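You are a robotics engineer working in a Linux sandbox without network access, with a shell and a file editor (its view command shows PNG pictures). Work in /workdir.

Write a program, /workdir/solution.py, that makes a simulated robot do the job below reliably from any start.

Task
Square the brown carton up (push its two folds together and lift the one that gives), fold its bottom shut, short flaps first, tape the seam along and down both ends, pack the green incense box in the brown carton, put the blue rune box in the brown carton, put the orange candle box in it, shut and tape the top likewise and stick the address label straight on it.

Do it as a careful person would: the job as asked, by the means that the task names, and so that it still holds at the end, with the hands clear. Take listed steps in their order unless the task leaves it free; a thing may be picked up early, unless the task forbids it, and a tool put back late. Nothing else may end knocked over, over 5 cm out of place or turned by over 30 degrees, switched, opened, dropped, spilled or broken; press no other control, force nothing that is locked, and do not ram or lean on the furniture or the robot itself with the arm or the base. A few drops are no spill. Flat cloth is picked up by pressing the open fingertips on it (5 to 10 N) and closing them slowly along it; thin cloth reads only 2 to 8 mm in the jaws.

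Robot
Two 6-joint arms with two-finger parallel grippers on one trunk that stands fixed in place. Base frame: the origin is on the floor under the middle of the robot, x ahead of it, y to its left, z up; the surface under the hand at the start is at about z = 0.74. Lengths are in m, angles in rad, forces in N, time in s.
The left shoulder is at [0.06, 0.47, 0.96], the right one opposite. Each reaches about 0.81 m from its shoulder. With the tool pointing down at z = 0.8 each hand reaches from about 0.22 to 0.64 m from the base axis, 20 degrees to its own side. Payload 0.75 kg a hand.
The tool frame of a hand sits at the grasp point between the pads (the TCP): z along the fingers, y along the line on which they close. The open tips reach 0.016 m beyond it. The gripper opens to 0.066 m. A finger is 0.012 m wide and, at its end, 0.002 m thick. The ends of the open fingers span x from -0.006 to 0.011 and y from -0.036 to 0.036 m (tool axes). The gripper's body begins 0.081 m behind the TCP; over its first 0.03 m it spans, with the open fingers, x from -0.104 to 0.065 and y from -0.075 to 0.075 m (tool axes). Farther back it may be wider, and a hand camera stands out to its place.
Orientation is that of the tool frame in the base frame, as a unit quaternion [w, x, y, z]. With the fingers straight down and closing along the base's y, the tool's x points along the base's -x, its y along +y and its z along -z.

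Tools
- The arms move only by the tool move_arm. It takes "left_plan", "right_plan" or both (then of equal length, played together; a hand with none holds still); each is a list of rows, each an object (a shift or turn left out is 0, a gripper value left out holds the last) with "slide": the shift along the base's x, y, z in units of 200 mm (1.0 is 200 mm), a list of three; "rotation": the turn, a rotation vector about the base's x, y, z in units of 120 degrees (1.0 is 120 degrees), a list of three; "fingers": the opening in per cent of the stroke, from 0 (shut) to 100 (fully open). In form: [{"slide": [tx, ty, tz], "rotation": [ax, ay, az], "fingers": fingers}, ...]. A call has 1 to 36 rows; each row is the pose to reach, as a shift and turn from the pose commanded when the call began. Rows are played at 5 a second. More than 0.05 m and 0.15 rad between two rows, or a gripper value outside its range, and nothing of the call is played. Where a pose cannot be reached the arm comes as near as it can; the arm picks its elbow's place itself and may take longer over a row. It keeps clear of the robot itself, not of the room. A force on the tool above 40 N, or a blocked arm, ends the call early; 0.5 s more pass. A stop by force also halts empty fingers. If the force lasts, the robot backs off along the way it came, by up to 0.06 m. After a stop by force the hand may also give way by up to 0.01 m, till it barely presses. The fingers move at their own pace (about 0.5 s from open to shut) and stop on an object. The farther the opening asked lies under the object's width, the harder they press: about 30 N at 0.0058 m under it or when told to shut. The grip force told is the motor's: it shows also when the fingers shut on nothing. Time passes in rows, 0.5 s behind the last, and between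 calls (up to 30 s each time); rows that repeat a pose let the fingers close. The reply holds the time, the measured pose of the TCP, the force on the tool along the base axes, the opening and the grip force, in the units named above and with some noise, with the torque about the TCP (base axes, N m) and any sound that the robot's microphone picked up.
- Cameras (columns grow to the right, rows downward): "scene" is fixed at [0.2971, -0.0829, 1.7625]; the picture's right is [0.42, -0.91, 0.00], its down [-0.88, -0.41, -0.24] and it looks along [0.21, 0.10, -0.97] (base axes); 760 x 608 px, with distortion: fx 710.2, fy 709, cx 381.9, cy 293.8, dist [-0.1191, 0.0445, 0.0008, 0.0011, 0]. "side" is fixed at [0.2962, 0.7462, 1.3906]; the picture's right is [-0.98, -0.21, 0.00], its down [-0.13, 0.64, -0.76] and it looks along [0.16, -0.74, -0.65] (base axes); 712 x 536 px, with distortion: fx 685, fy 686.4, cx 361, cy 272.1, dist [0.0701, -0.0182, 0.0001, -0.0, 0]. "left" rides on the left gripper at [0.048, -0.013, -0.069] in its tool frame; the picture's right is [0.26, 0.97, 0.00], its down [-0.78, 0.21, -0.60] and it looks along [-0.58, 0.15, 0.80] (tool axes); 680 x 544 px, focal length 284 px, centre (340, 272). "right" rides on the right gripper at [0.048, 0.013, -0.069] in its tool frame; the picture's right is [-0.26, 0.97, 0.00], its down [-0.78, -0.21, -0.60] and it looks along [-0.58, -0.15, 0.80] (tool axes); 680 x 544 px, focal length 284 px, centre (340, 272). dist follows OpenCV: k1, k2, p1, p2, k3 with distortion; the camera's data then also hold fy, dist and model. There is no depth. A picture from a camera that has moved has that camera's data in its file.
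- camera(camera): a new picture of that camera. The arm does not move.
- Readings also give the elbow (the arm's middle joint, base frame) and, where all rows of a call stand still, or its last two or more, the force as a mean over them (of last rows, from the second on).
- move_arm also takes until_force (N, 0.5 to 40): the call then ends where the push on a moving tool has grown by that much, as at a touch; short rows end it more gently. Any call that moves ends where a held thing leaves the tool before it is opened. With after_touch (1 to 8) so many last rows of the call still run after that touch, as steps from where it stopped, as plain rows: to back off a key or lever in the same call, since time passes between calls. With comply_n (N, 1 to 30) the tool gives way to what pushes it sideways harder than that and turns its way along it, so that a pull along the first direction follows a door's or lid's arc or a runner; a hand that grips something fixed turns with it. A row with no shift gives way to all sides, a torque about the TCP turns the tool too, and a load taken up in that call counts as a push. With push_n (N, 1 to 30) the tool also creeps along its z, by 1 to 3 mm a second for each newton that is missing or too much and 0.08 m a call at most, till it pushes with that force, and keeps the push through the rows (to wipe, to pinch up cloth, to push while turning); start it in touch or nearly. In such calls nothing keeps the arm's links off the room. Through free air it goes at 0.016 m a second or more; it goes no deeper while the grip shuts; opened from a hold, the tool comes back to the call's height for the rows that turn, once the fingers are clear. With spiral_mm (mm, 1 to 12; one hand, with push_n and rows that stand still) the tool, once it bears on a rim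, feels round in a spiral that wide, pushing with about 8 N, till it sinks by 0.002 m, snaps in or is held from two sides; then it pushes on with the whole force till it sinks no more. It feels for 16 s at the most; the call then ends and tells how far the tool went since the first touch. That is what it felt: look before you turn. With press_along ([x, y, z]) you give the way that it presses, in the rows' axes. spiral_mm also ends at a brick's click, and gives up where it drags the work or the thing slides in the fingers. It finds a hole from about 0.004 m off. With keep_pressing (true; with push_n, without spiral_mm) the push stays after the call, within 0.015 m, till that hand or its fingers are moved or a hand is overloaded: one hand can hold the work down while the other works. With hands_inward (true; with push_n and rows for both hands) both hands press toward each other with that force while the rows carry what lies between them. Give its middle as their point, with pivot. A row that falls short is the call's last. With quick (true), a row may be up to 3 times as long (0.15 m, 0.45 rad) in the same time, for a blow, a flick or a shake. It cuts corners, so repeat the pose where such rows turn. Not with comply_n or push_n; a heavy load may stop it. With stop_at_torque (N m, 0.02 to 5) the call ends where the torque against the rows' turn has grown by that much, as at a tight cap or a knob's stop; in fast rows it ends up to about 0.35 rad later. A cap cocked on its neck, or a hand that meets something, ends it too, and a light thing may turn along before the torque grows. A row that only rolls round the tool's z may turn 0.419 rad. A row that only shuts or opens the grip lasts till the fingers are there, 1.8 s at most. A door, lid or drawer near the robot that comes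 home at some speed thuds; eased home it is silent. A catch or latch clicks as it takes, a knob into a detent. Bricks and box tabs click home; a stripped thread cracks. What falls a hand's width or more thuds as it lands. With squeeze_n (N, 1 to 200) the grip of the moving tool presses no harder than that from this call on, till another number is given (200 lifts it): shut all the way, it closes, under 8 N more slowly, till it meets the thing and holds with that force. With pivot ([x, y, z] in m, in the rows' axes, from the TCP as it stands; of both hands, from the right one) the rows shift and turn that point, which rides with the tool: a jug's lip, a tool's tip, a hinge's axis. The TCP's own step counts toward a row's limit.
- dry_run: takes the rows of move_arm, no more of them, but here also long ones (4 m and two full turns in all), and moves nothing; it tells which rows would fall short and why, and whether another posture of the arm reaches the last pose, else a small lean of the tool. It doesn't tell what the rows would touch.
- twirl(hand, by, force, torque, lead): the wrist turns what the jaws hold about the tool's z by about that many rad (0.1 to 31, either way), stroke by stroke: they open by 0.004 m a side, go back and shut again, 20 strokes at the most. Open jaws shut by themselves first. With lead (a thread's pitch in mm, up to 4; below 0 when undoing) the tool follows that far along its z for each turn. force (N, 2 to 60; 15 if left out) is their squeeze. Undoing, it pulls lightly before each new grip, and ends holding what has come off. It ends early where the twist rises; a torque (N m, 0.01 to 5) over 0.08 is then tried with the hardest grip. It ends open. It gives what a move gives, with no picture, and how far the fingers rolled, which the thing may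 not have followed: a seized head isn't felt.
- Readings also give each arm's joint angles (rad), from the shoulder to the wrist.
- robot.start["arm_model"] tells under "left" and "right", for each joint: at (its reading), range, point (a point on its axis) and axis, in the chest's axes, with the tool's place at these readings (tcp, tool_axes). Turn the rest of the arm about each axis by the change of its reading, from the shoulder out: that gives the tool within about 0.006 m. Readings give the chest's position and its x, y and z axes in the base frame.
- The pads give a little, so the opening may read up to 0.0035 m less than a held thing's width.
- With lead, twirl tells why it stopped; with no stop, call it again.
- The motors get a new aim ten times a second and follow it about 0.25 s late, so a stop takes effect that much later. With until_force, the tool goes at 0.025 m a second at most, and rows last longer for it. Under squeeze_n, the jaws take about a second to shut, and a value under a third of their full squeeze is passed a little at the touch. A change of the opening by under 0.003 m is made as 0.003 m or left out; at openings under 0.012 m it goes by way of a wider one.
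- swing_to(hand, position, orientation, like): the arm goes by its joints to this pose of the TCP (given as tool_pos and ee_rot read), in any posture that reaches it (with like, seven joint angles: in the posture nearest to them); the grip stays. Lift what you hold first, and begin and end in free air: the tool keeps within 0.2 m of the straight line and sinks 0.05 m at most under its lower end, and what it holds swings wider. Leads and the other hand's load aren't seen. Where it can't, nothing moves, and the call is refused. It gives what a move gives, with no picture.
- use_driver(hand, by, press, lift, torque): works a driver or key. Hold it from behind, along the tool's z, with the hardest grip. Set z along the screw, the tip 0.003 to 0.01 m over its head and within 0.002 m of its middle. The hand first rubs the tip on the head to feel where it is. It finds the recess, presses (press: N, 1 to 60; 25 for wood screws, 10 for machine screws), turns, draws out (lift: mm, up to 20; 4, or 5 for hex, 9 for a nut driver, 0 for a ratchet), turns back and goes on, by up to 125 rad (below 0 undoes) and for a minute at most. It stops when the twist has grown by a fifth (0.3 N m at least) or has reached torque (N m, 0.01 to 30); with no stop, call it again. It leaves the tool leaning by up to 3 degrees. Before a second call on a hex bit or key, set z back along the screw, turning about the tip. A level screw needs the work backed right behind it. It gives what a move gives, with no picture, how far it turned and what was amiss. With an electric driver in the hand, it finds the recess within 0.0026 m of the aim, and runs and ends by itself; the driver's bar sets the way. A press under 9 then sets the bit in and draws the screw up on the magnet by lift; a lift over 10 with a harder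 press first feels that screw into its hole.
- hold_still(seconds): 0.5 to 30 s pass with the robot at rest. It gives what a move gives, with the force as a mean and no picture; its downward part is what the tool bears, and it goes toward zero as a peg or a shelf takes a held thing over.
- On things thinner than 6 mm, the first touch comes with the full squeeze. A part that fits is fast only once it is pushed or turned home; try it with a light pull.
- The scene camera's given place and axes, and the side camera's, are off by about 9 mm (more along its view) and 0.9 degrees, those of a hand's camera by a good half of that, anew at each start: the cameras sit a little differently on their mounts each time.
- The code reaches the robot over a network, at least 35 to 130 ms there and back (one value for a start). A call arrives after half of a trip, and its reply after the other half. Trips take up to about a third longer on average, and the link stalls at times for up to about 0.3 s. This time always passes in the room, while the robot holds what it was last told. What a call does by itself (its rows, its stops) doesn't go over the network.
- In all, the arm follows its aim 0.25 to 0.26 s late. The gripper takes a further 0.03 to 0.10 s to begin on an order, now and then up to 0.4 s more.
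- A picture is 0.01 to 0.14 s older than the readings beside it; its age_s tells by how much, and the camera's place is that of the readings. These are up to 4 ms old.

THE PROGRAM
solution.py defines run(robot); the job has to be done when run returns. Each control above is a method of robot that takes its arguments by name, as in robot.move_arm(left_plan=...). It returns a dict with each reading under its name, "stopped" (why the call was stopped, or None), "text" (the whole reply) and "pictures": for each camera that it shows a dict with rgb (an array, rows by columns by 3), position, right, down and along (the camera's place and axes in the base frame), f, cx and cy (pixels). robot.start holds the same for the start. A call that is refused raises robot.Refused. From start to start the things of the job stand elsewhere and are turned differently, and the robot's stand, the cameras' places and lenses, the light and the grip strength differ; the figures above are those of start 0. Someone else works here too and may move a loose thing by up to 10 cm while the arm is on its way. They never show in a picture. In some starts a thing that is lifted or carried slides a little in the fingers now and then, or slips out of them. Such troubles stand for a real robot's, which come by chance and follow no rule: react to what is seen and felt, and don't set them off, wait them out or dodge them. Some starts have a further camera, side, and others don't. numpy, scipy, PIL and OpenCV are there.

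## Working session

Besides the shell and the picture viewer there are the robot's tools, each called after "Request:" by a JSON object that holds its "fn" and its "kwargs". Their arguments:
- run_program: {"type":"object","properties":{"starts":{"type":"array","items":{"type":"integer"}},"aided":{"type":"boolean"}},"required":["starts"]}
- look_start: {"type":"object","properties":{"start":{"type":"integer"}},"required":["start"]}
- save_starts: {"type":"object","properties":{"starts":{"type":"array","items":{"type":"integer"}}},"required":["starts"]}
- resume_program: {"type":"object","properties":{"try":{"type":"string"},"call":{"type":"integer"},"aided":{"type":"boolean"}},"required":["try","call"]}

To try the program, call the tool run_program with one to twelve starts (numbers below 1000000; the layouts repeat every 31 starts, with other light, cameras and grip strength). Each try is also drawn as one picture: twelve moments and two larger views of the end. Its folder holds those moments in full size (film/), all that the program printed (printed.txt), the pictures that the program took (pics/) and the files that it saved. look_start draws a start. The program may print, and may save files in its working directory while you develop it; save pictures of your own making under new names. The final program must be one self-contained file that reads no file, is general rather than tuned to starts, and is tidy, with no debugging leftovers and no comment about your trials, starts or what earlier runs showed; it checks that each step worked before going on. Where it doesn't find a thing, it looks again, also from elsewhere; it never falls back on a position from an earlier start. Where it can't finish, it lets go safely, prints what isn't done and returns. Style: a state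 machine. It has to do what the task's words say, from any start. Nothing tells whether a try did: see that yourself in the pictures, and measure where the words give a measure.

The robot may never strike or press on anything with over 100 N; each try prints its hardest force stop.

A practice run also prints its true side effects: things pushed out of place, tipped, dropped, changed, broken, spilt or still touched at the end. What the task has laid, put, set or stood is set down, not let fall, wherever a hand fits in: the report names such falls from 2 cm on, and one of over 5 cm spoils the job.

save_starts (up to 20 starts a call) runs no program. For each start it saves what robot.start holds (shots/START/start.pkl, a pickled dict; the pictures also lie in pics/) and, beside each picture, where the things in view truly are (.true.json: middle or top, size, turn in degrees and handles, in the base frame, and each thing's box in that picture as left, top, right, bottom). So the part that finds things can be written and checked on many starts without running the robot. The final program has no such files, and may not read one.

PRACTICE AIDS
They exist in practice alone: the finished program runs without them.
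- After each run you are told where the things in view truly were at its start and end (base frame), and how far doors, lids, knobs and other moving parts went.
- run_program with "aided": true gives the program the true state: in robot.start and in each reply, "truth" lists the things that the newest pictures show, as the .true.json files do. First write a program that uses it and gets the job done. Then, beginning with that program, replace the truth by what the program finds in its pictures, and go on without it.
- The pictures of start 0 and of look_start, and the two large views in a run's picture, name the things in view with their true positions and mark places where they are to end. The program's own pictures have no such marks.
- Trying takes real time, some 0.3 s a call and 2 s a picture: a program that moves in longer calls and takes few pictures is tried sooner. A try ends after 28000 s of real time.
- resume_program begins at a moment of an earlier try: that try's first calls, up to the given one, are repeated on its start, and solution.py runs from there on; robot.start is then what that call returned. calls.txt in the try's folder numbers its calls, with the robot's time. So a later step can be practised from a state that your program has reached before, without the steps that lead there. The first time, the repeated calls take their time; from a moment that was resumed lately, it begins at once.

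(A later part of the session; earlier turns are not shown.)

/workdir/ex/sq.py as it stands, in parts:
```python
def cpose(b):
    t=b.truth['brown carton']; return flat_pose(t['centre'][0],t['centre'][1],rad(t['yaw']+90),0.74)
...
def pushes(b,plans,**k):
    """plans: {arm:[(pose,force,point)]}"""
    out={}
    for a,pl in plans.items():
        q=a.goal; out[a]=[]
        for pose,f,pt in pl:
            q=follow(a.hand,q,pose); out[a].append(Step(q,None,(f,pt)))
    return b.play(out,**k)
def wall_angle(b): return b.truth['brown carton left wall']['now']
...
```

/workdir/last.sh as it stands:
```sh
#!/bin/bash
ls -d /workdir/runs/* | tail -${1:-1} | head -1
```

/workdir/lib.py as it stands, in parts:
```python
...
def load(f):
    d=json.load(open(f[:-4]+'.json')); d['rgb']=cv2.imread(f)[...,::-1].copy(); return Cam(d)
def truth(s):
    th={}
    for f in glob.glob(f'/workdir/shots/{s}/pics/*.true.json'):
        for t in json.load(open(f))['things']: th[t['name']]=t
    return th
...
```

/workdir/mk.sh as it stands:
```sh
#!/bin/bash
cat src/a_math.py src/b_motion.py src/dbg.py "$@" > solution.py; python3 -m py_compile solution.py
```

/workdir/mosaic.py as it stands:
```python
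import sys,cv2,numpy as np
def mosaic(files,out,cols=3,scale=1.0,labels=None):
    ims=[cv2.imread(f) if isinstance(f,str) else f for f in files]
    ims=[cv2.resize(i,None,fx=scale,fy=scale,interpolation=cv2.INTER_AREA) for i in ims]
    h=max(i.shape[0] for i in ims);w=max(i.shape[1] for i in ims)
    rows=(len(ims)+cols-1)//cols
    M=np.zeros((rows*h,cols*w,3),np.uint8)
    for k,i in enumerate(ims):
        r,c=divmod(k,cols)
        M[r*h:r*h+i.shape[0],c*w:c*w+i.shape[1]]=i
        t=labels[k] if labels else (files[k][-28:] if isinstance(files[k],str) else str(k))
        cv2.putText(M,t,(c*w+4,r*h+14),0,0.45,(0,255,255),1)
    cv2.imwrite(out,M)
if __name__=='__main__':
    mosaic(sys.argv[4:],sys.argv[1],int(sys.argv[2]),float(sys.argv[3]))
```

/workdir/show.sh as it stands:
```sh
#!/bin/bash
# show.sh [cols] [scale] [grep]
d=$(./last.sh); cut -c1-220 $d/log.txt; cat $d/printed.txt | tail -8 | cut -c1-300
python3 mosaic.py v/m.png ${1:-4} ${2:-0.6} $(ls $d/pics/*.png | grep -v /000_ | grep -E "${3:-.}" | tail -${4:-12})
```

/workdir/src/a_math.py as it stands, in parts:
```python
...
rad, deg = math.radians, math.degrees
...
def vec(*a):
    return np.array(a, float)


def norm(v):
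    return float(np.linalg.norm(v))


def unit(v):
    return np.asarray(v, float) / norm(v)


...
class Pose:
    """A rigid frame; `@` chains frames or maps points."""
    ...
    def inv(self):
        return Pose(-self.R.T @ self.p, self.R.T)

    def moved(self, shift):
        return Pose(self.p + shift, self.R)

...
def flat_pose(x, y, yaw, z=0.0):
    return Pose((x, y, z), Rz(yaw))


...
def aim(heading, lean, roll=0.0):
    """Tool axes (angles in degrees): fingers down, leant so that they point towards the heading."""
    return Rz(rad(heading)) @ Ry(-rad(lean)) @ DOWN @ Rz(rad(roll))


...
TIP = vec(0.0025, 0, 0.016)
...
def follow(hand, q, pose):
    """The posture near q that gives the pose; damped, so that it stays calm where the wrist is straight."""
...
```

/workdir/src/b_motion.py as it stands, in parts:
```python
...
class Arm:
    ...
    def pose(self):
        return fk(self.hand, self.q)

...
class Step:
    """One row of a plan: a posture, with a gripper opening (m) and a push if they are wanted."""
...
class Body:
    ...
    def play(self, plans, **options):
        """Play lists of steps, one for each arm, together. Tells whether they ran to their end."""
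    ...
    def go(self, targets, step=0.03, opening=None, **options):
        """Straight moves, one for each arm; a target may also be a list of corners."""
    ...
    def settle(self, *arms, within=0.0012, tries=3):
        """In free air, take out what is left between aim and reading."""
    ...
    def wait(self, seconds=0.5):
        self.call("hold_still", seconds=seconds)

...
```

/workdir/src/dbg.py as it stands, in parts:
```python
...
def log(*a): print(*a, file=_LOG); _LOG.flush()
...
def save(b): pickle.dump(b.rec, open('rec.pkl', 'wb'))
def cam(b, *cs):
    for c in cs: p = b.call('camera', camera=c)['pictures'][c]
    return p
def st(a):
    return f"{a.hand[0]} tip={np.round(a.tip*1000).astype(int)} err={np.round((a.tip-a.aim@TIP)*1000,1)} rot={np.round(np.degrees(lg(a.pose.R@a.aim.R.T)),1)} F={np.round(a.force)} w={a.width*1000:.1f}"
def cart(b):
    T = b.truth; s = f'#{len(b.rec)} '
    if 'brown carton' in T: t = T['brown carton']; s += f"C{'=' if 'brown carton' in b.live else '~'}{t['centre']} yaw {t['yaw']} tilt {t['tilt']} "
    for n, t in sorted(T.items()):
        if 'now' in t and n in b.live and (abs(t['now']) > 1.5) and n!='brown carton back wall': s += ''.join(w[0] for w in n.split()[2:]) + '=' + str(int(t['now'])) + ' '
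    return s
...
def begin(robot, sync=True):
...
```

```bash
cd /workdir && cat > ex/e12.py <<'EOF'
FC=vec(-0.003,0,0.016); RC=vec(0.009,0,0.016)
def at_pt(p,R,pt): return Pose(p-R@pt,R)
def run(robot):
    b=begin(robot); L,R=b.left,b.right
    C=flat_pose(0.465,0.035,0,0.74)
    for ll,lr,zr in((16,0,0.002),(20,0,0.002),(12,0,0.002),(24,0,0.002),(20,-8,0.002),(20,15,0.0065),(20,8,0.003),(28,0,0.002)):
        def rp(y,z): return at_pt(C@vec(0,y,z),C.R@aim(90,lr),FC)
        def lp(y,z): return at_pt(C@vec(0,y,z),C.R@aim(-90,ll),RC).moved(C.R@Y*0.012*math.cos(rad(ll)))
        b.go({R:rp(-0.28,0.03),L:lp(0.13,0.03)},opening=0.0); b.settle(L,R); cam(b,'side')
        b.go({R:rp(-0.272,zr),L:lp(0.122,0.002)},0.01); b.settle(L,R)
        def do(seq): pushes(b,{R:[(rp(-0.26,zr+h),C.R@Y*f,FC) for h,f in seq],L:[(lp(0.11,0),C.R@-Y*f-Z*3,FC) for h,f in seq]})
        pushes(b,{R:[(rp(y,zr),Z*0,FC) for y in(-0.269,-0.266,-0.263,-0.26)],L:[(lp(y,0),-Z*3,FC) for y in(0.119,0.116,0.113,0.11)]})
        do([(0,2),(0,4),(0,6),(0,8)])
        def fc(a): return np.round(C.inv()@(a.pose@FC)*1e3,1)
        s=f'{ll} {lr} {zr} L{fc(L)} R{fc(R)}: '
        do([(0.0025*i,8) for i in range(1,5)])
        for f in(10,12,14,16,18):
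            do([(0.01,f)]); s+=f'{wall_angle(b)} '
            if wall_angle(b)>4 or norm(L.tip-R.tip)<0.365: break
        log(s,f,np.round(L.force),np.round(R.force),fc(L),fc(R))
        do([(0.01,8),(0.005,6),(0,4),(0,0)])
        b.go({R:rp(-0.28,zr),L:lp(0.13,0.004)},0.01); b.go({R:rp(-0.30,0.1),L:[lp(0.13,0.1),lp(0.2,0.2)]})
        cam(b,'side','scene'); C=cpose(b); log(cart(b),wall_angle(b))
    save(b)
EOF
./mk.sh ex/sq.py ex/e12.py
```

```text
(no output)
```

Request:
{"fn": "run_program", "kwargs": {"starts": [6], "aided": true}}

```text
start 6: the program ran to its end; ended at 156 s after 158 calls; force stops 0; side effects: none; picture: runs/021_start6/film.png
truly, at the start (base frame, m): brown carton middle [0.465, 0.035, 0.742], turned -90.0 degrees; green incense box middle [0.488, 0.293, 0.762], turned -78.0 degrees; brown carton inside top [0.42, 0.035, 0.818], turned -90.0 degrees; blue rune box middle [0.417, -0.432, 0.765], turned -78.0 degrees; orange candle box middle [0.508, -0.388, 0.774], turned -67.0 degrees; address label middle [0.622, 0.315, 0.824], turned -81.0 degrees; brown carton back bottom flap middle [0.376, -0.115, 0.751], turned to 0.0 degrees (shut 90.0, open 0.0); brown carton left bottom flap middle [0.38, 0.07, 0.748], turned to 0.0 degrees (shut 90.0, open 0.0); brown carton front bottom flap middle [0.376, 0.035, 0.742], turned to 0.0 degrees (shut 90.0, open 0.0); brown carton back wall middle [0.465, -0.115, 0.751], turned to 178.0 degrees (shut 90.0, open 0.0); brown carton left wall middle [0.465, 0.07, 0.748], turned to 2.0 degrees (shut 90.0, open 0.0); brown carton left top flap middle [0.55, 0.07, 0.748], turned to 0.0 degrees (shut 90.0, open 0.0); brown carton back top flap middle [0.554, -0.115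, 0.751], turned to 0.0 degrees (shut 90.0, open 0.0); brown carton front top flap middle [0.554, 0.035, 0.742], turned to 0.0 degrees (shut 90.0, open 0.0); order board middle [0.587, 0.309, 0.744], turned -81.0 degrees
truly, at the end (base frame, m): brown carton middle [0.476, 0.04, 0.742], turned -88.0 degrees; green incense box middle [0.488, 0.293, 0.762], turned -78.0 degrees; brown carton inside top [0.431, 0.039, 0.818], turned -88.0 degrees; blue rune box middle [0.417, -0.432, 0.765], turned -78.0 degrees; orange candle box middle [0.508, -0.388, 0.774], turned -67.0 degrees; address label middle [0.622, 0.315, 0.824], turned -81.0 degrees; brown carton right wall middle [0.481, -0.145, 0.744], turned to 2.0 degrees (shut 90.0, open 0.0); brown carton right bottom flap middle [0.396, -0.147, 0.744], turned to -0.0 degrees (shut 90.0, open 0.0); brown carton back wall middle [0.48, -0.109, 0.751], turned to 178.0 degrees (shut 90.0, open 0.0); brown carton right top flap middle [0.566, -0.142, 0.744], turned to -0.0 degrees (shut 90.0, open 0.0); brown carton back bottom flap middle [0.391, -0.112, 0.751], turned to 0.0 degrees (shut 90.0, open 0.0); brown carton back top flap middle [0.569, -0.107, 0.751], turned to 0.0 degrees (shut 90.0, open 0.0); tape gun board middle [0.552, -0.464, 0.744], turned -73.0 degrees; order board middle [0.587, 0.309, 0.744], turned -81.0 degrees; label feeder middle [0.647, 0.319, 0.786], turned -81.0 degrees; brown carton left wall middle [0.475, 0.076, 0.748], turned to 2.0 degrees (shut 90.0, open 0.0)
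truly, parts that move: brown carton back bottom flap turns from 90 (shut) to 0 (open) degrees: 0 at the start, 0 to 0 on the way, 0 at the end; brown carton left bottom flap turns from 90 (shut) to 0 (open) degrees: 0 at the start, 0 to 0 on the way, 0 at the end; brown carton front bottom flap turns from 90 (shut) to 0 (open) degrees: 0 at the start, 0 to 0 on the way, 0 at the end; brown carton back wall turns from 90 (shut) to 0 (open) degrees: 178 at the start, 173.9 to 178 on the way, 178 at the end; brown carton left wall turns from 90 (shut) to 0 (open) degrees: 2 at the start, 2 to 6.1 on the way, 2 at the end; brown carton left top flap turns from 90 (shut) to 0 (open) degrees: 0 at the start, 0 to 0 on the way, 0 at the end; brown carton back top flap turns from 90 (shut) to 0 (open) degrees: 0 at the start, 0 to 0 on the way, 0 at the end; brown carton front top flap turns from 90 (shut) to 0 (open) degrees: 0 at the start, 0 to 0.1 on the way, 0.1 at the end
```

```bash
cd /workdir && ./show.sh 4 0.5
```

```text
16 0 0.002 L[  0.8 115.1   1.7] R[  -0.9 -256.7    2.3]: 2.0 2.0 2.0 2.0 2.0  18 [-7. 24.  5.] [  3. -18.  -2.] [  1.3 113.2   1.9] [   0.2 -257.4   12.7]
#22 C~[0.465, 0.035, 0.742] yaw -90.0 tilt 0 lw=2  2.0
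20 0 0.002 L[  2.8 115.3   2.6] R[  -0.7 -256.1    2.8]: 2.0 2.0 2.0 2.0 2.0  18 [-2. 23.  5.] [ 10. -13.  -5.] [  2.4 114.3   2.4] [   0.2 -256.6   12.6]
#43 C~[0.465, 0.035, 0.742] yaw -90.0 tilt 0 lw=2  2.0
12 0 0.002 L[  0.2 114.1   0.7] R[  -0.8 -257.5    2.3]: 2.0 2.0 2.0 2.4 6.1  18 [-2. 22.  8.] [  6. -17.  -2.] [ -0.1 113.3   0.5] [  -0.  -257.7   13.6]
#63 C~[0.465, 0.035, 0.742] yaw -90.0 tilt 0 lw=2  2.0
24 0 0.002 L[  0.9 113.3   3.3] R[  -0.9 -258.4    1.9]: 2.0 2.0 2.0 2.0 2.0  18 [-5. 22.  6.] [  5. -16.  -3.] [  0.6 113.2   3.3] [   0.8 -257.8   11.7]
#79 C=[0.471, 0.038, 0.742] yaw -89.0 tilt 0 lw=2  2.0
20 -8 0.002 L[  0.5 113.7   2.5] R[   1.  -260.4    1.3]: 2.0 2.0 2.0 2.0 2.0  18 [-1. 21.  7.] [  5. -17.  -4.] [ -0.2 113.1   2.5] [   0.8 -259.3   13. ]
#100 C~[0.471, 0.038, 0.742] yaw -89.0 tilt 0 lw=2  2.0
20 15 0.0065 L[ -0.4 110.8   2.4] R[   0.3 -258.4    6.1]: 3.0 5.1  12 [-8. 17.  5.] [  6. -10.  -5.] [ -0.5 110.4   2.4] [   1.1 -258.    16.6]
#117 C~[0.471, 0.038, 0.742] yaw -89.0 tilt 0 lw=2  2.0
20 8 0.003 L[ -1.3 110.9   2.5] R[  -1.2 -259.5    2.8]: 2.0 2.0 2.0 2.0 2.0  18 [-6. 23.  4.] [  5. -16.  -4.] [ -1.8 110.7   2.5] [  -0.7 -258.8   13.5]
#139 C~[0.471, 0.038, 0.742] yaw -89.0 tilt 0 lw=2  2.0
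28 0 0.002 L[  2.7 113.5   4. ] R[  -1.  -257.4    3.4]: 2.0 2.0 5.3  14 [ 1. 14.  5.] [  5. -12.  -3.] [  2.2 112.    4.1] [  -1.  -258.2   12.4]
#158 C=[0.476, 0.04, 0.742] yaw -88.0 tilt 0 lw=2  2.0
```

```bash
cd /workdir && cat > ex/e12.py <<'EOF'
FC=vec(-0.003,0,0.016); RC=vec(0.009,0,0.016)
def at_pt(p,R,pt): return Pose(p-R@pt,R)
def run(robot):
    b=begin(robot); L,R=b.left,b.right
    C=flat_pose(0.465,0.035,0,0.74)
    for ll,lr,zr in((16,20,0.005),(16,20,0.0065),(16,20,0.008),(24,20,0.0065),(10,20,0.0065),(16,30,0.0065),(16,30,0.008),(30,30,0.007),(16,38,0.007),(16,20,0.0095),(16,12,0.008)):
        def rp(y,z): return at_pt(C@vec(0,y,z),C.R@aim(90,lr),FC)
        def lp(y,z): return at_pt(C@vec(0,y,z),C.R@aim(-90,ll),RC).moved(C.R@Y*0.012*math.cos(rad(ll)))
        def fc(a): return np.round(C.inv()@(a.pose@FC)*1e3,1)
        b.go({R:rp(-0.28,0.03),L:lp(0.13,0.03)},opening=0.0); b.settle(L,R); cam(b,'side')
        z0=0.012*math.sin(rad(lr))
        b.go({R:rp(-0.272,z0+0.002),L:lp(0.122,0.002)},0.01)
        pushes(b,{R:[(rp(-0.272,z0),-Z*3,FC)]*2,L:[(lp(0.122,0),-Z*3,FC)]*2}); dz=fc(R)[2]/1e3-z0
        zr+=dz
        b.go({R:rp(-0.272,zr)}); b.settle(R,within=0.0006)
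        def do(seq): pushes(b,{R:[(rp(-0.26,zr+h),C.R@Y*f,FC) for h,f in seq],L:[(lp(0.11,0),C.R@-Y*f-Z*3,FC) for h,f in seq]})
        pushes(b,{R:[(rp(y,zr),Z*0,FC) for y in(-0.269,-0.266,-0.263,-0.26)],L:[(lp(y,0),-Z*3,FC) for y in(0.119,0.116,0.113,0.11)]})
        do([(0,2),(0,4),(0,6),(0,8)])
        s=f'{ll} {lr} {(zr-dz)*1e3:.1f} dz={dz*1e3:.1f} got {fc(R)[2]-dz*1e3:.1f} L{fc(L)} R{fc(R)}: '
        do([(0.0025*i,8) for i in range(1,5)]); s+=f'{wall_angle(b)} '
        for f in(10,12,14,16):
            do([(0.01,f)]); s+=f'{wall_angle(b)} '
            if wall_angle(b)>4 or norm(L.tip-R.tip)<0.365: break
        log(s,f,fc(L),fc(R))
        do([(0.01,8),(0.005,6),(0,4),(0,0)])
        b.go({R:rp(-0.28,zr),L:lp(0.13,0.004)},0.01); b.go({R:rp(-0.30,0.1),L:[lp(0.13,0.1),lp(0.2,0.2)]})
        cam(b,'side','scene'); C=cpose(b)
    save(b)
EOF
./mk.sh ex/sq.py ex/e12.py
```

```text
(no output)
```

Request:
{"fn": "run_program", "kwargs": {"starts": [6], "aided": true}}

```text
start 6: the program ran to its end; ended at 221 s after 224 calls; force stops 2, the hardest at 40 N; side effects: none; picture: runs/022_start6/film.png
truly, at the start (base frame, m): brown carton middle [0.465, 0.035, 0.742], turned -90.0 degrees; green incense box middle [0.488, 0.293, 0.762], turned -78.0 degrees; brown carton inside top [0.42, 0.035, 0.818], turned -90.0 degrees; blue rune box middle [0.417, -0.432, 0.765], turned -78.0 degrees; orange candle box middle [0.508, -0.388, 0.774], turned -67.0 degrees; address label middle [0.622, 0.315, 0.824], turned -81.0 degrees; brown carton back bottom flap middle [0.376, -0.115, 0.751], turned to 0.0 degrees (shut 90.0, open 0.0); brown carton left bottom flap middle [0.38, 0.07, 0.748], turned to 0.0 degrees (shut 90.0, open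 0.0); brown carton front bottom flap middle [0.376, 0.035, 0.742], turned to 0.0 degrees (shut 90.0, open 0.0); brown carton back wall middle [0.465, -0.115, 0.751], turned to 178.0 degrees (shut 90.0, open 0.0); brown carton left wall middle [0.465, 0.07, 0.748], turned to 2.0 degrees (shut 90.0, open 0.0); brown carton left top flap middle [0.55, 0.07, 0.748], turned to 0.0 degrees (shut 90.0, open 0.0); brown carton back top flap middle [0.554, -0.115, 0.751], turned to 0.0 degrees (shut 90.0, open 0.0); brown carton front top flap middle [0.554, 0.035, 0.742], turned to 0.0 degrees (shut 90.0, open 0.0); order board middle [0.587, 0.309, 0.744], turned -81.0 degrees
truly, at the end (base frame, m): green incense box middle [0.488, 0.293, 0.762], turned -78.0 degrees; brown carton inside top [0.413, -0.087, 0.818], turned -77.0 degrees; blue rune box middle [0.418, -0.432, 0.765], turned -78.0 degrees; orange candle box middle [0.513, -0.411, 0.774], turned -81.0 degrees; address label middle [0.622, 0.315, 0.824], turned -81.0 degrees; brown carton right wall middle [0.498, -0.257, 0.744], turned to 2.0 degrees (shut 90.0, open 0.0); tape gun board middle [0.553, -0.465, 0.744], turned -73.0 degrees; brown carton right bottom flap middle [0.415, -0.276, 0.744], turned to 0.0 degrees (shut 90.0, open 0.0); brown carton back wall middle [0.49, -0.223, 0.751], turned to 178.0 degrees (shut 90.0, open 0.0); brown carton right top flap middle [0.581, -0.238, 0.744], turned to 0.2 degrees (shut 90.0, open 0.0); red tape gun middle [0.569, -0.524, 0.778], turned 27.0 degrees; brown carton back bottom flap middle [0.404, -0.243, 0.751], turned to 0.0 degrees (shut 90.0, open 0.0); brown carton back top flap middle [0.577, -0.203, 0.751], turned to -0.0 degrees (shut 90.0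, open 0.0); brown carton left wall middle [0.448, -0.042, 0.748], turned to 2.0 degrees (shut 90.0, open 0.0); brown carton left top flap middle [0.531, -0.023, 0.748], turned to 0.0 degrees (shut 90.0, open 0.0); brown carton left bottom flap middle [0.366, -0.062, 0.748], turned to 0.0 degrees (shut 90.0, open 0.0)
truly, parts that move: brown carton back bottom flap turns from 90 (shut) to 0 (open) degrees: 0 at the start, 0 to 0 on the way, 0 at the end; brown carton left bottom flap turns from 90 (shut) to 0 (open) degrees: 0 at the start, 0 to 0 on the way, 0 at the end; brown carton front bottom flap turns from 90 (shut) to 0 (open) degrees: 0 at the start, 0 to 0 on the way, 0 at the end; brown carton back wall turns from 90 (shut) to 0 (open) degrees: 178 at the start, 174.1 to 178 on the way, 178 at the end; brown carton left wall turns from 90 (shut) to 0 (open) degrees: 2 at the start, 2 to 5.9 on the way, 2 at the end; brown carton left top flap turns from 90 (shut) to 0 (open) degrees: 0 at the start, 0 to 0 on the way, 0 at the end; brown carton back top flap turns from 90 (shut) to 0 (open) degrees: 0 at the start, 0 to 0 on the way, -0 at the end; brown carton front top flap turns from 90 (shut) to 0 (open) degrees: 0 at the start, 0 to 0 on the way, 0 at the end
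```

```bash
cd /workdir && ./show.sh 4 0.5
```

```text
16 20 5.0 dz=-0.4 got 4.2 L[ -1.2 110.4   1.7] R[   0.5 -258.1    3.8]: 2.0 2.0 2.0 2.0 2.0  16 [ -0.9 109.4   1.8] [  -1.6 -258.2   14.5]
16 20 6.5 dz=-0.1 got 7.1 L[  1.  112.4   1.9] R[  -1.2 -256.7    7. ]: 2.0 2.3 5.2  12 [  0.7 111.8   2. ] [  -1.8 -256.5   17.4]
16 20 8.0 dz=1.6 got 7.4 L[ -0.7 112.2   1.4] R[  -2.3 -257.     9. ]: 2.0 2.0  10 [-16.5  87.1   3.5] [ -11.2 -234.9   22.5]
24 20 6.5 dz=1.2 got 6.3 L[  1.6 113.    3.3] R[   1.8 -255.6    7.5]: 2.1 4.8  10 [  1.7 112.8   3.3] [   1.7 -255.3   19.1]
10 20 6.5 dz=-0.7 got 6.8 L[ -1.2 111.4   0.3] R[   2.  -258.1    6.1]: 2.0 3.1 5.9  12 [ -0.9 110.3   0.2] [   2.5 -257.7   18.3]
16 30 6.5 dz=6.7 got 8.7 L[-15.3  94.2   2.5] R[  -7.  -239.1   15.4]: 2.0 2.0  10 [-17.4  90.2   3.6] [  -9.5 -234.5   24. ]
130 STOP stopped in row 3 (right hand): the force on the tool passed its limit at 40 N (the readings are from after the stop); the commanded pose is now the me
16 30 8.0 dz=17.6 got 8.6 L[-10.2  89.7  19.7] R[  -5.6 -237.8   26.2]: 2.0 2.0  10 [-13.3  85.6  21.3] [  -9.5 -231.2   35.3]
30 30 7.0 dz=15.8 got 6.6 L[-13.2  96.4   7.6] R[  -6.1 -233.6   22.4]: 2.0 2.0  10 [-16.2  93.6   7.8] [  -9.2 -228.5   34.6]
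171 STOP stopped in row 2 (right hand): the force on the tool passed its limit at 40 N (the readings are from after the stop); the commanded pose is now the me
16 38 7.0 dz=24.0 got 7.4 L[-9.5 89.8 18.2] R[  -3.7 -235.7   31.4]: 2.0 2.0  10 [-12.7  86.8  19.6] [  -8.1 -230.2   40.7]
16 20 9.5 dz=7.8 got 9.8 L[-11.7 100.4   2.3] R[  -4.5 -235.1   17.6]: 2.0 2.0  10 [-13.7  99.3   1.9] [  -7.8 -229.2   28.2]
16 12 8.0 dz=7.6 got 6.7 L[-14.3  98.1   4.6] R[  -2.9 -235.8   14.3]: 2.0 2.0  10 [-17.9  93.2   6.6] [  -3.6 -227.7   27.2]
```

```bash
cd /workdir && cat > ex/sq.py <<'EOF'
FC=vec(-0.003,0,0.016); RC=vec(0.0095,0,0.016)
def at_pt(p,R,pt): return Pose(p-R@pt,R)
def cpose(b):
    t=b.truth['brown carton']; return flat_pose(t['centre'][0],t['centre'][1],rad(t['yaw']+90),0.74)
def rep(b,t): log(t,st(b.left)); log('   ',st(b.right)); log('   ',cart(b))
def pushes(b,plans,**k):
    """plans: {arm:[(pose,force,point)]}"""
    out={}
    for a,pl in plans.items():
        q=a.goal; out[a]=[]
        for pose,f,pt in pl:
            q=follow(a.hand,q,pose); out[a].append(Step(q,None,(f,pt)))
    return b.play(out,**k)
def wall_angle(b): return b.truth['brown carton left wall']['now']
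def square(b,C,upto=80,zr=0.007,shift=-0.05):
    L,R=b.left,b.right
    dz={L:0.,R:0.}
    def rp(y,z,lean=18): return at_pt(C@vec(0,y,z+dz[R]),C.R@aim(90,lean),FC)
    def lp(y,z,lean=16): return at_pt(C@vec(0,y,z+dz[L]+0.0125*math.sin(rad(lean))),C.R@aim(-90,lean),FC)
    def fc(a): return C.inv()@(a.pose@FC)
    b.go({R:rp(-0.275,0.03),L:lp(0.125,0.026)},opening=0.0); b.settle(L,R); cam(b,'side')
    b.go({R:rp(-0.272,0.008),L:lp(0.122,0.004)},0.01)
    b.go({R:rp(-0.272,-0.001),L:lp(0.122,-0.005)},0.003)
    for a in(L,R): dz[a]=(a.pose@RC)[2]-0.74
    log('dz',dz[L],dz[R])
    b.go({R:rp(-0.272,zr+0.002),L:lp(0.122,0.0)}); b.go({R:rp(-0.268,zr)}); b.settle(R,within=0.0006)
    def at(th,F,lift=1.0):
        t=rad(th); Ky,Kz=-0.11-0.15*math.cos(t),0.15*math.sin(t)+0.0035
        sh=shift*(1-math.cos(t))/(1-math.cos(rad(upto)))
        d=C.R@unit(vec(0,0.11-Ky,0.0035-Kz))
        return (rp(Ky+sh,Kz-0.0087+zr),d*F,FC),(lp(0.11+sh,0,np.interp(th,[35,80],[16,38])),-d*F*vec(1,1,0)-Z*np.interp(th,[10,40],[3,1.5]),FC)
    def do(seq,name):
        a=[at(*x) for x in seq]; pushes(b,{R:[x[0] for x in a],L:[x[1] for x in a]})
        d=norm(fc(L)-fc(R))
        log(name,'d=%.1f'%(d*1e3),'th(d)=%.1f'%deg(math.acos(min(1,(d*d-0.22**2-0.15**2)/0.066))),'eL',np.round((L.tip-L.aim@TIP)*1e3),'eR',np.round((R.tip-R.aim@TIP)*1e3),'zR %.1f'%((fc(R)[2]-dz[R])*1e3),'F',np.round(L.force),np.round(R.force),wall_angle(b))
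    pushes(b,{R:[(rp(y,zr),Z*0,FC) for y in(-0.265,-0.262,-0.26)],L:[(lp(y,0),-Z*3,FC) for y in(0.118,0.114,0.11)]})
    do([(2,f) for f in(2,4,6,8)],'press')
    do([(3,8),(4,9),(5,10),(6,11),(6,12),(6,13)],'lift')
    for th in(12,18,24): do([(t,13.5) for t in(th-4.5,th-3,th-1.5,th)],th)
    for th in range(32,upto+1,8): do([(t,np.interp(t,[24,35,50,80],[13,9,6,3])) for t in(th-6,th-4,th-2,th)],th)
    cam(b,'side')
    do([(upto-2*i,max(0,3-0.5*i)) for i in range(1,8)],'ease')
    b.go({R:R.aim.moved(C.R@vec(0,-0.03,0.01)),L:L.aim.moved(C.R@vec(0,0.025,0.002))},0.008); rep(b,'free')
    b.go({R:R.aim.moved(C.R@vec(0,-0.04,0.08)),L:[L.aim.moved(C.R@vec(0,0.02,0.05)),L.aim.moved(C.R@vec(0,0.08,0.2))]}); cam(b,'side','scene'); log(cart(b))
EOF
cat > ex/e13.py <<'EOF'
def run(robot):
    b=begin(robot); L,R=b.left,b.right
    square(b,flat_pose(0.465,0.035,0,0.74))
    b.wait(10); log(cart(b))
    save(b)
EOF
./mk.sh ex/sq.py ex/e13.py
```

```text
(no output)
```

Request:
{"fn": "run_program", "kwargs": {"starts": [6], "aided": true}}

```text
start 6: the program ran to its end; ended at 49 s after 34 calls; force stops 0; side effects: none; picture: runs/023_start6/film.png
truly, at the start (base frame, m): brown carton middle [0.465, 0.035, 0.742], turned -90.0 degrees; green incense box middle [0.488, 0.293, 0.762], turned -78.0 degrees; brown carton inside top [0.42, 0.035, 0.818], turned -90.0 degrees; blue rune box middle [0.417, -0.432, 0.765], turned -78.0 degrees; orange candle box middle [0.508, -0.388, 0.774], turned -67.0 degrees; address label middle [0.622, 0.315, 0.824], turned -81.0 degrees; brown carton back bottom flap middle [0.376, -0.115, 0.751], turned to 0.0 degrees (shut 90.0, open 0.0); brown carton left bottom flap middle [0.38, 0.07, 0.748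], turned to 0.0 degrees (shut 90.0, open 0.0); brown carton front bottom flap middle [0.376, 0.035, 0.742], turned to 0.0 degrees (shut 90.0, open 0.0); brown carton back wall middle [0.465, -0.115, 0.751], turned to 178.0 degrees (shut 90.0, open 0.0); brown carton left wall middle [0.465, 0.07, 0.748], turned to 2.0 degrees (shut 90.0, open 0.0); brown carton left top flap middle [0.55, 0.07, 0.748], turned to 0.0 degrees (shut 90.0, open 0.0); brown carton back top flap middle [0.554, -0.115, 0.751], turned to 0.0 degrees (shut 90.0, open 0.0); brown carton front top flap middle [0.554, 0.035, 0.742], turned to 0.0 degrees (shut 90.0, open 0.0); order board middle [0.587, 0.309, 0.744], turned -81.0 degrees
truly, at the end (base frame, m): brown carton middle [0.463, 0.007, 0.742], turned -89.0 degrees; green incense box middle [0.488, 0.293, 0.762], turned -78.0 degrees; brown carton inside top [0.419, 0.006, 0.818], turned -89.0 degrees; blue rune box middle [0.417, -0.432, 0.765], turned -78.0 degrees; orange candle box middle [0.508, -0.388, 0.774], turned -67.0 degrees; address label middle [0.622, 0.315, 0.824], turned -81.0 degrees; brown carton back wall middle [0.466, -0.128, 0.812], turned to 153.9 degrees (shut 90.0, open 0.0); brown carton right wall middle [0.467, -0.171, 0.775], turned to 26.1 degrees (shut 90.0, open 0.0); brown carton back bottom flap middle [0.377, -0.13, 0.812], turned to 0.0 degrees (shut 90.0, open 0.0); brown carton back top flap middle [0.555, -0.126, 0.812], turned to 0.0 degrees (shut 90.0, open 0.0); brown carton right bottom flap middle [0.382, -0.173, 0.775], turned to -0.0 degrees (shut 90.0, open 0.0); brown carton right top flap middle [0.552, -0.169, 0.775], turned to -0.0 degrees (shut 90.0, open 0.0); brown carton left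 wall middle [0.462, 0.05, 0.778], turned to 26.1 degrees (shut 90.0, open 0.0); order board middle [0.587, 0.309, 0.744], turned -81.0 degrees; brown carton left top flap middle [0.547, 0.052, 0.778], turned to 0.0 degrees (shut 90.0, open 0.0); brown carton left bottom flap middle [0.377, 0.049, 0.778], turned to 0.0 degrees (shut 90.0, open 0.0)
truly, parts that move: brown carton back bottom flap turns from 90 (shut) to 0 (open) degrees: 0 at the start, 0 to 0 on the way, 0 at the end; brown carton left bottom flap turns from 90 (shut) to 0 (open) degrees: 0 at the start, 0 to 0 on the way, 0 at the end; brown carton front bottom flap turns from 90 (shut) to 0 (open) degrees: 0 at the start, 0 to 0.4 on the way, 0.4 at the end; brown carton back wall turns from 90 (shut) to 0 (open) degrees: 178 at the start, 100 to 178 on the way, 153.9 at the end; brown carton left wall turns from 90 (shut) to 0 (open) degrees: 2 at the start, 2 to 80 on the way, 26.1 at the end; brown carton left top flap turns from 90 (shut) to 0 (open) degrees: 0 at the start, 0 to 0 on the way, 0 at the end; brown carton back top flap turns from 90 (shut) to 0 (open) degrees: 0 at the start, 0 to 0 on the way, 0 at the end; brown carton front top flap turns from 90 (shut) to 0 (open) degrees: 0 at the start, 0 to 0.1 on the way, 0.1 at the end
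```

```bash
cd /workdir && ./show.sh 2 0.7
```

```text
dz -0.001742073929989263 -0.0007992240514644866
press d=369.4 th(d)=6.7 eL [2. 3. 0.] eR [-2.  3. -0.] zR 6.7 F [-5. 12.  5.] [-3. -9.  3.] 2.0
lift d=368.3 th(d)=11.2 eL [2. 3. 0.] eR [-1.  4.  0.] zR 17.7 F [-3. 16.  5.] [  5. -11.  -4.] 5.2
12 d=367.4 th(d)=13.8 eL [1. 3. 0.] eR [-1.  3.  0.] zR 33.2 F [-6. 19.  5.] [  2. -12.  -5.] 11.2
18 d=365.5 th(d)=18.3 eL [1. 3. 0.] eR [-2.  3.  1.] zR 48.7 F [-9. 20.  5.] [  0. -14.  -5.] 17.4
24 d=362.3 th(d)=23.9 eL [ 2.  3. -0.] eR [-1.  3.  2.] zR 64.8 F [-6. 19.  6.] [  0. -13.  -3.] 23.9
32 d=356.7 th(d)=31.3 eL [2. 3. 0.] eR [-0.  3.  3.] zR 83.9 F [-8. 16.  4.] [ -0. -10.  -2.] 32.2
40 d=348.7 th(d)=39.8 eL [ 2.  2. -0.] eR [-0.  2.  3.] zR 101.6 F [7. 4. 3.] [-0. -8. -2.] 40.7
48 d=339.5 th(d)=47.7 eL [-2.  0.  0.] eR [1. 0. 3.] zR 116.0 F [ 8.  1. -1.] [ 0. -6. -1.] 48.8
56 d=326.8 th(d)=57.0 eL [-2. -0.  0.] eR [1. 2. 4.] zR 130.7 F [0. 3. 2.] [-2. -6. -1.] 58.2
64 d=316.0 th(d)=64.0 eL [-0.  2. -0.] eR [-1.  1.  3.] zR 139.2 F [1. 2. 3.] [-3. -6. -1.] 65.2
72 d=304.4 th(d)=70.8 eL [ 1.  3. -0.] eR [ 0. -1.  1.] zR 145.9 F [-2.  5.  7.] [-7. -7.  1.] 72.1
80 d=290.0 th(d)=78.5 eL [ 1.  5. -0.] eR [ 1. -0.  2.] zR 151.6 F [2. 4. 5.] [-8. -8.  2.] 80.0
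ease d=316.0 th(d)=64.0 eL [1. 2. 0.] eR [ 2. -3.  0.] zR 139.3 F [ 1.  1. -5.] [ 9.  5. -0.] 65.3
free l tip=[464 138 745] err=[-1.4 -0.4  0.6] rot=[-0.   0.2 -0.2] F=[ 8. -5. -3.] w=0.0
    r tip=[ 465 -208  887] err=[-0.1 -1.   0.6] rot=[0.1 0.3 0. ] F=[ 8.  6. -2.] w=0.0
    #30 C=[0.463, 0.007, 0.742] yaw -89.0 tilt 0 lw=26 
#33 C=[0.463, 0.007, 0.742] yaw -89.0 tilt 0 lw=26 
#34 C=[0.463, 0.007, 0.742] yaw -89.0 tilt 0 lw=26 
```

View /workdir/v/m.png

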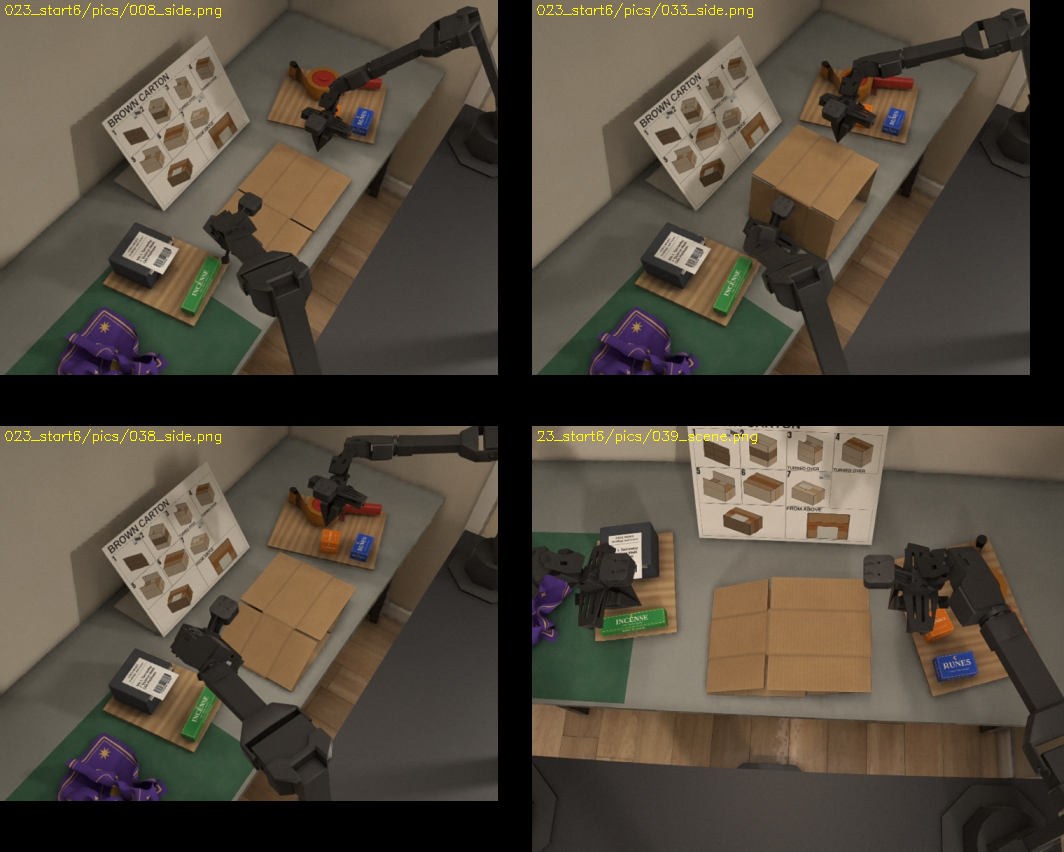

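```bash
cd /workdir && cut -c1-200 runs/016_start6/log.txt | tail -40; python3 - <<'EOF'
import pickle
for run in ('016','009','023'):
    rec=pickle.load(open(f'runs/{run}_start6/rec.pkl','rb'))
    out=[]
    for i,(n,kw,r,_) in enumerate(rec):
        T={t['name']:t for t in r.get('truth',[])}
        a=T.get('brown carton left wall',{}).get('now')
        if a is None and 'brown carton back wall' in T: a=180-T['brown carton back wall']['now']
        if a and a>2.5: out.append((i+1,round(r.get('time',0),1),round(a,1)))
    print(run,out)
EOF
```

```text
    #10 C~[0.465, 0.035, 0.742] yaw -90.0 tilt 0 lw=2 
press l tip=[466 153 740] err=[ 1.   1.4 -0.4] rot=[0.1 0.1 0.3] F=[2. 8. 5.] w=30.1
    r tip=[ 468 -193  761] err=[ 3.1 -1.4  2.8] rot=[-0.1 -0.5 -0.5] F=[ -2. -10.   3.] w=65.9
    #11 C~[0.465, 0.035, 0.742] yaw -90.0 tilt 0 lw=2 
lift l tip=[465 153 739] err=[ 0.3  0.7 -0.6] rot=[0.  0.1 0.4] F=[-2. 15.  6.] w=30.1
    r tip=[ 461 -194  770] err=[-3.9  1.1 -0.2] rot=[ 0.1  0.7 -0.3] F=[ 3. -9. -5.] w=65.9
    #12 C~[0.465, 0.035, 0.742] yaw -90.0 tilt 0 lw=2 
more l tip=[465 152 739] err=[-0.2  0.4 -0.6] rot=[0.2 0.2 0.1] F=[-4. 17.  5.] w=30.1
    r tip=[ 461 -193  780] err=[-4.3  0.8 -2.1] rot=[0.2 0.6 0.1] F=[  0. -14.  -5.] w=65.9
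    #13 C~[0.465, 0.035, 0.742] yaw -90.0 tilt 0 lw=2 
26 l tip=[467 159 740] err=[ 2.2  6.7 -0.1] rot=[0.5 0.1 0.8] F=[8. 7. 2.] w=29.9
    r tip=[ 476 -186  791] err=[ 10.8 -22.9  -3.3] rot=[-1.   0.3 -2.1] F=[ -1. -19.  -4.] w=66.1
    #15 C~[0.465, 0.035, 0.742] yaw -90.0 tilt 0 lw=2 
50 l tip=[474 166 742] err=[ 9.3 13.7  1.9] rot=[ 0.5 -0.4  1.5] F=[ 3. 11.  8.] w=30.1
    r tip=[ 482 -146  856] err=[ 17.2 -20.2  12.3] rot=[-0.1 -1.2 -2.5] F=[ -2. -16.   6.] w=65.9
    #17 C~[0.465, 0.035, 0.742] yaw -90.0 tilt 0 lw=41 
75 l tip=[477 165 746] err=[12.1 12.9  5.8] rot=[-0.1 -1.   1.5] F=[-3. 11. 16.] w=29.4
    r tip=[484 -90 898] err=[ 19.  -12.1  24.5] rot=[ 1.5 -2.1 -2. ] F=[ -4. -12.  15.] w=65.9
    #19 C=[0.476, 0.051, 0.747] yaw -88.0 tilt 3 lw=70 
down l tip=[477 165 746] err=[12.3 12.8  6. ] rot=[-0.2 -1.   1.6] F=[-2. 11. 15.] w=29.8
    r tip=[484 -82 901] err=[ 18.7 -11.7  25.5] rot=[ 1.2 -2.5 -1.8] F=[ -6. -15.  22.] w=65.6
    #21 C=[0.476, 0.051, 0.747] yaw -88.0 tilt 3 lw=74 
left gone l tip=[466 206 837] err=[ 0.6  4.  -3.5] rot=[0.7 0.3 0.4] F=[ 8. -0. -5.] w=30.1
    r tip=[462 -70 870] err=[-3.4  0.4 -5.3] rot=[-0.7  0.4  0.4] F=[ 1. -3.  2.] w=65.9
    #22 C=[0.465, 0.103, 0.791] yaw -91.0 tilt 26 lw=72 
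90 l tip=[468 213 837] err=[ 3.  11.  -3.1] rot=[0.7 0.3 1.1] F=[ 6.  2. -4.] w=30.1
    r tip=[468 -58 875] err=[ 3.3 -9.4 -3.6] rot=[-1.   0.4 -0.4] F=[ -9. -13.   5.] w=65.9
    #24 C~[0.465, 0.103, 0.791] yaw -91.0 tilt 26 lw=75 rw=75 
105 l tip=[471 217 838] err=[ 5.6 14.9 -2.3] rot=[0.6 0.4 1.7] F=[ 5.  4. -3.] w=30.1
    r tip=[476 -32 891] err=[ 11.2 -13.1  17.5] rot=[ 0.1 -0.6 -1.2] F=[-14. -19.  20.] w=65.9
    #25 C~[0.465, 0.103, 0.791] yaw -91.0 tilt 26 ftf=1 lw=86 rw=86 
120 l tip=[470 217 838] err=[ 4.7 14.5 -1.8] rot=[0.5 0.5 1.5] F=[ 4.  4. -2.] w=30.2
    r tip=[471  14 908] err=[ 5.6  6.4 49.6] rot=[ 3.6 -2.8 -0.4] F=[-14. -16.  30.] w=64.5
    #26 C~[0.465, 0.103, 0.791] yaw -91.0 tilt 26 lw=106 rw=106 
free l tip=[466 210 839] err=[ 0.9  7.7 -1. ] rot=[0.2 0.6 0.8] F=[ 3.  0. -2.] w=30.1
    r tip=[467 -24 918] err=[ 1.5 -2.3 -0.9] rot=[-0.2  0.2 -0.3] F=[10.  8. -1.] w=65.9
    #28 C=[0.465, 0.103, 0.8] yaw -91.0 tilt 22 lw=91 
later l tip=[466 209 840] err=[ 0.8  6.9 -0.1] rot=[0.2 0.3 0.7] F=[ 3.  1. -2.] w=30.1
    r tip=[467 -25 919] err=[ 1.6 -3.2  0.4] rot=[-0.3  0.  -0.3] F=[ 7.  5. -3.] w=65.9
    #29 C=[0.465, 0.102, 0.802] yaw -91.0 tilt 22 lw=91 
016 [(17, 23.4, 41.9), (18, 0, 41.9), (19, 25.7, 70.5), (20, 0, 70.5), (21, 27.1, 74.0), (22, 29.5, 72.9), (23, 0, 72.9), (24, 30.7, 75.6), (25, 32.0, 86.4), (26, 33.4, 106.6), (27, 0, 106.7), (28, 35.8, 91.4), (29, 46.4, 91.2), (30, 0, 91.2)]
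009 [(22, 23.7, 54.8), (23, 0, 54.9), (24, 25.9, 71.3), (25, 0, 69.9), (26, 27.9, 56.0), (27, 0, 56.0), (28, 30.5, 42.1), (29, 0, 42.1), (30, 41.2, 42.1)]
023 [(17, 18.3, 5.2), (18, 19.8, 11.2), (19, 21.1, 17.4), (20, 22.5, 23.9), (21, 23.9, 32.2), (22, 25.2, 40.7), (23, 26.6, 48.8), (24, 28.0, 58.2), (25, 29.3, 65.2), (26, 30.7, 72.1), (27, 32.0, 80.0), (28, 0, 80.0), (29, 34.1, 65.3), (30, 35.5, 26.1), (31, 37.8, 26.1), (32, 0, 26.1), (33, 0, 26.1), (34, 48.5, 26.1)]
```

```bash
cd /workdir && cat > ex/e13.py <<'EOF'
def ang(b):
    if 'brown carton left wall' in b.live: return b.truth['brown carton left wall']['now']
    if 'brown carton back wall' in b.live: return 180-b.truth['brown carton back wall']['now']
    return -1
def run(robot):
    b=begin(robot); L,R=b.left,b.right
    C=flat_pose(0.465,0.035,0,0.74); zr=0.007; shift=-0.07
    dz={L:0.,R:0.}
    def rp(y,z,lean=18): return at_pt(C@vec(0,y,z+dz[R]),C.R@aim(90,lean),FC)
    def lp(y,z,lean=16): return at_pt(C@vec(0,y,z+dz[L]+0.0125*math.sin(rad(lean))),C.R@aim(-90,lean),FC)
    def fc(a): return C.inv()@(a.pose@FC)
    b.go({R:rp(-0.275,0.03),L:lp(0.125,0.026)},opening=0.0); b.settle(L,R); cam(b,'side')
    b.go({R:rp(-0.272,0.008),L:lp(0.122,0.004)},0.01)
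    b.go({R:rp(-0.272,-0.001),L:lp(0.122,-0.005)},0.003)
    for a in(L,R): dz[a]=(a.pose@RC)[2]-0.74
    b.go({R:rp(-0.272,zr+0.002),L:lp(0.122,0.0)}); b.go({R:rp(-0.268,zr)}); b.settle(R,within=0.0006)
    def at(th,F):
        t=rad(min(th,85)); p=rad(max(0,th-85))
        Ky,Kz=-0.11-0.15*math.cos(t),0.15*math.sin(t)+0.0035
        Ay,Az=-0.11+0.22*math.cos(p),0.22*math.sin(p)
        sh=shift*(1-math.cos(t))
        d=C.R@unit(vec(0,Ay-Ky,Az+0.0035-Kz))
        return (rp(Ky+sh,Kz-0.0087+zr),d*F,FC),(lp(Ay+sh,Az,np.interp(th,[35,85],[16,44])),-d*F*vec(1,1,min(1,p*10))-Z*np.interp(th,[10,40,80,85],[3,1.5,1.5,0]),FC)
    def do(seq,name):
        a=[at(*x) for x in seq]; pushes(b,{R:[x[0] for x in a],L:[x[1] for x in a]})
        d=norm(fc(L)-fc(R))
        log(name,'th(d)=%.1f'%deg(math.acos(min(1,(d*d-0.22**2-0.15**2)/0.066))),'eL',np.round((L.tip-L.aim@TIP)*1e3),'eR',np.round((R.tip-R.aim@TIP)*1e3),'F',np.round(L.force),np.round(R.force),ang(b))
    pushes(b,{R:[(rp(y,zr),Z*0,FC) for y in(-0.265,-0.262,-0.26)],L:[(lp(y,0),-Z*3,FC) for y in(0.118,0.114,0.11)]})
    do([(2,f) for f in(2,4,6,8)],'press')
    do([(3,8),(4,9),(5,10),(6,11),(6,12),(6,13)],'lift')
    do([(t,13.5) for t in np.arange(7.5,24.1,1.5)],24)
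    do([(t,np.interp(t,[24,35,50,80],[13,9,6,3])) for t in range(26,81,2)],80)
    for th in range(85,116,5): do([(t,4) for t in(th-4,th-3,th-2,th-1,th)],th)
    cam(b,'side')
    for th in range(110,19,-10): do([(th+10-2*i,0) for i in range(1,6)],f'ease {th}')
    cam(b,'side')
    b.go({R:R.aim.moved(C.R@vec(0,-0.03,0.01)),L:L.aim.moved(C.R@vec(0,0.025,0.002))},0.008); rep(b,'free')
    b.go({R:R.aim.moved(C.R@vec(0,-0.04,0.12)),L:[L.aim.moved(C.R@vec(0,0.02,0.05)),L.aim.moved(C.R@vec(0,0.08,0.2))]}); cam(b,'side','scene'); log(cart(b))
    b.wait(20); log(ang(b))
    save(b)
EOF
./mk.sh ex/sq.py ex/e13.py
```

```text
(no output)
```

Request:
{"fn": "run_program", "kwargs": {"starts": [6], "aided": true}}

```text
start 6: the program ran to its end; ended at 79 s after 43 calls; force stops 0; side effects: none; picture: runs/024_start6/film.png
truly, at the start (base frame, m): brown carton middle [0.465, 0.035, 0.742], turned -90.0 degrees; green incense box middle [0.488, 0.293, 0.762], turned -78.0 degrees; brown carton inside top [0.42, 0.035, 0.818], turned -90.0 degrees; blue rune box middle [0.417, -0.432, 0.765], turned -78.0 degrees; orange candle box middle [0.508, -0.388, 0.774], turned -67.0 degrees; address label middle [0.622, 0.315, 0.824], turned -81.0 degrees; brown carton back bottom flap middle [0.376, -0.115, 0.751], turned to 0.0 degrees (shut 90.0, open 0.0); brown carton left bottom flap middle [0.38, 0.07, 0.748], turned to 0.0 degrees (shut 90.0, open 0.0); brown carton front bottom flap middle [0.376, 0.035, 0.742], turned to 0.0 degrees (shut 90.0, open 0.0); brown carton back wall middle [0.465, -0.115, 0.751], turned to 178.0 degrees (shut 90.0, open 0.0); brown carton left wall middle [0.465, 0.07, 0.748], turned to 2.0 degrees (shut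 90.0, open 0.0); brown carton left top flap middle [0.55, 0.07, 0.748], turned to 0.0 degrees (shut 90.0, open 0.0); brown carton back top flap middle [0.554, -0.115, 0.751], turned to 0.0 degrees (shut 90.0, open 0.0); brown carton front top flap middle [0.554, 0.035, 0.742], turned to 0.0 degrees (shut 90.0, open 0.0); order board middle [0.587, 0.309, 0.744], turned -81.0 degrees
truly, at the end (base frame, m): brown carton middle [0.467, 0.026, 0.742], turned -90.0 degrees; green incense box middle [0.488, 0.293, 0.762], turned -78.0 degrees; brown carton inside top [0.423, 0.026, 0.818], turned -90.0 degrees; blue rune box middle [0.417, -0.432, 0.765], turned -78.0 degrees; orange candle box middle [0.508, -0.388, 0.774], turned -67.0 degrees; address label middle [0.622, 0.315, 0.824], turned -81.0 degrees; brown carton right wall middle [0.468, -0.143, 0.789], turned to 39.0 degrees (shut 90.0, open 0.0); brown carton back wall middle [0.468, -0.09, 0.84], turned to 141.0 degrees (shut 90.0, open 0.0); brown carton right bottom flap middle [0.383, -0.143, 0.789], turned to -0.0 degrees (shut 90.0, open 0.0); brown carton right top flap middle [0.553, -0.143, 0.789], turned to -0.0 degrees (shut 90.0, open 0.0); brown carton left wall middle [0.467, 0.079, 0.792], turned to 39.0 degrees (shut 90.0, open 0.0); brown carton back bottom flap middle [0.379, -0.091, 0.84], turned to 0.0 degrees (shut 90.0, open 0.0); brown carton back top flap middle [0.557, -0.09, 0.84], turned to 0.0 degrees (shut 90.0, open 0.0); brown carton left bottom flap middle [0.382, 0.079, 0.792], turned to 0.0 degrees (shut 90.0, open 0.0); order board middle [0.587, 0.309, 0.744], turned -81.0 degrees; brown carton left top flap middle [0.552, 0.08, 0.792], turned to 0.0 degrees (shut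 90.0, open 0.0)
truly, parts that move: brown carton back bottom flap turns from 90 (shut) to 0 (open) degrees: 0 at the start, 0 to 0 on the way, 0 at the end; brown carton left bottom flap turns from 90 (shut) to 0 (open) degrees: 0 at the start, 0 to 0 on the way, 0 at the end; brown carton front bottom flap turns from 90 (shut) to 0 (open) degrees: 0 at the start, 0 to 0 on the way, 0 at the end; brown carton back wall turns from 90 (shut) to 0 (open) degrees: 178 at the start, 59.2 to 178 on the way, 141 at the end; brown carton left wall turns from 90 (shut) to 0 (open) degrees: 2 at the start, 2 to 120.8 on the way, 39 at the end; brown carton left top flap turns from 90 (shut) to 0 (open) degrees: 0 at the start, 0 to 0 on the way, 0 at the end; brown carton back top flap turns from 90 (shut) to 0 (open) degrees: 0 at the start, 0 to 0 on the way, 0 at the end; brown carton front top flap turns from 90 (shut) to 0 (open) degrees: 0 at the start, 0 to 0.1 on the way, 0.1 at the end
```

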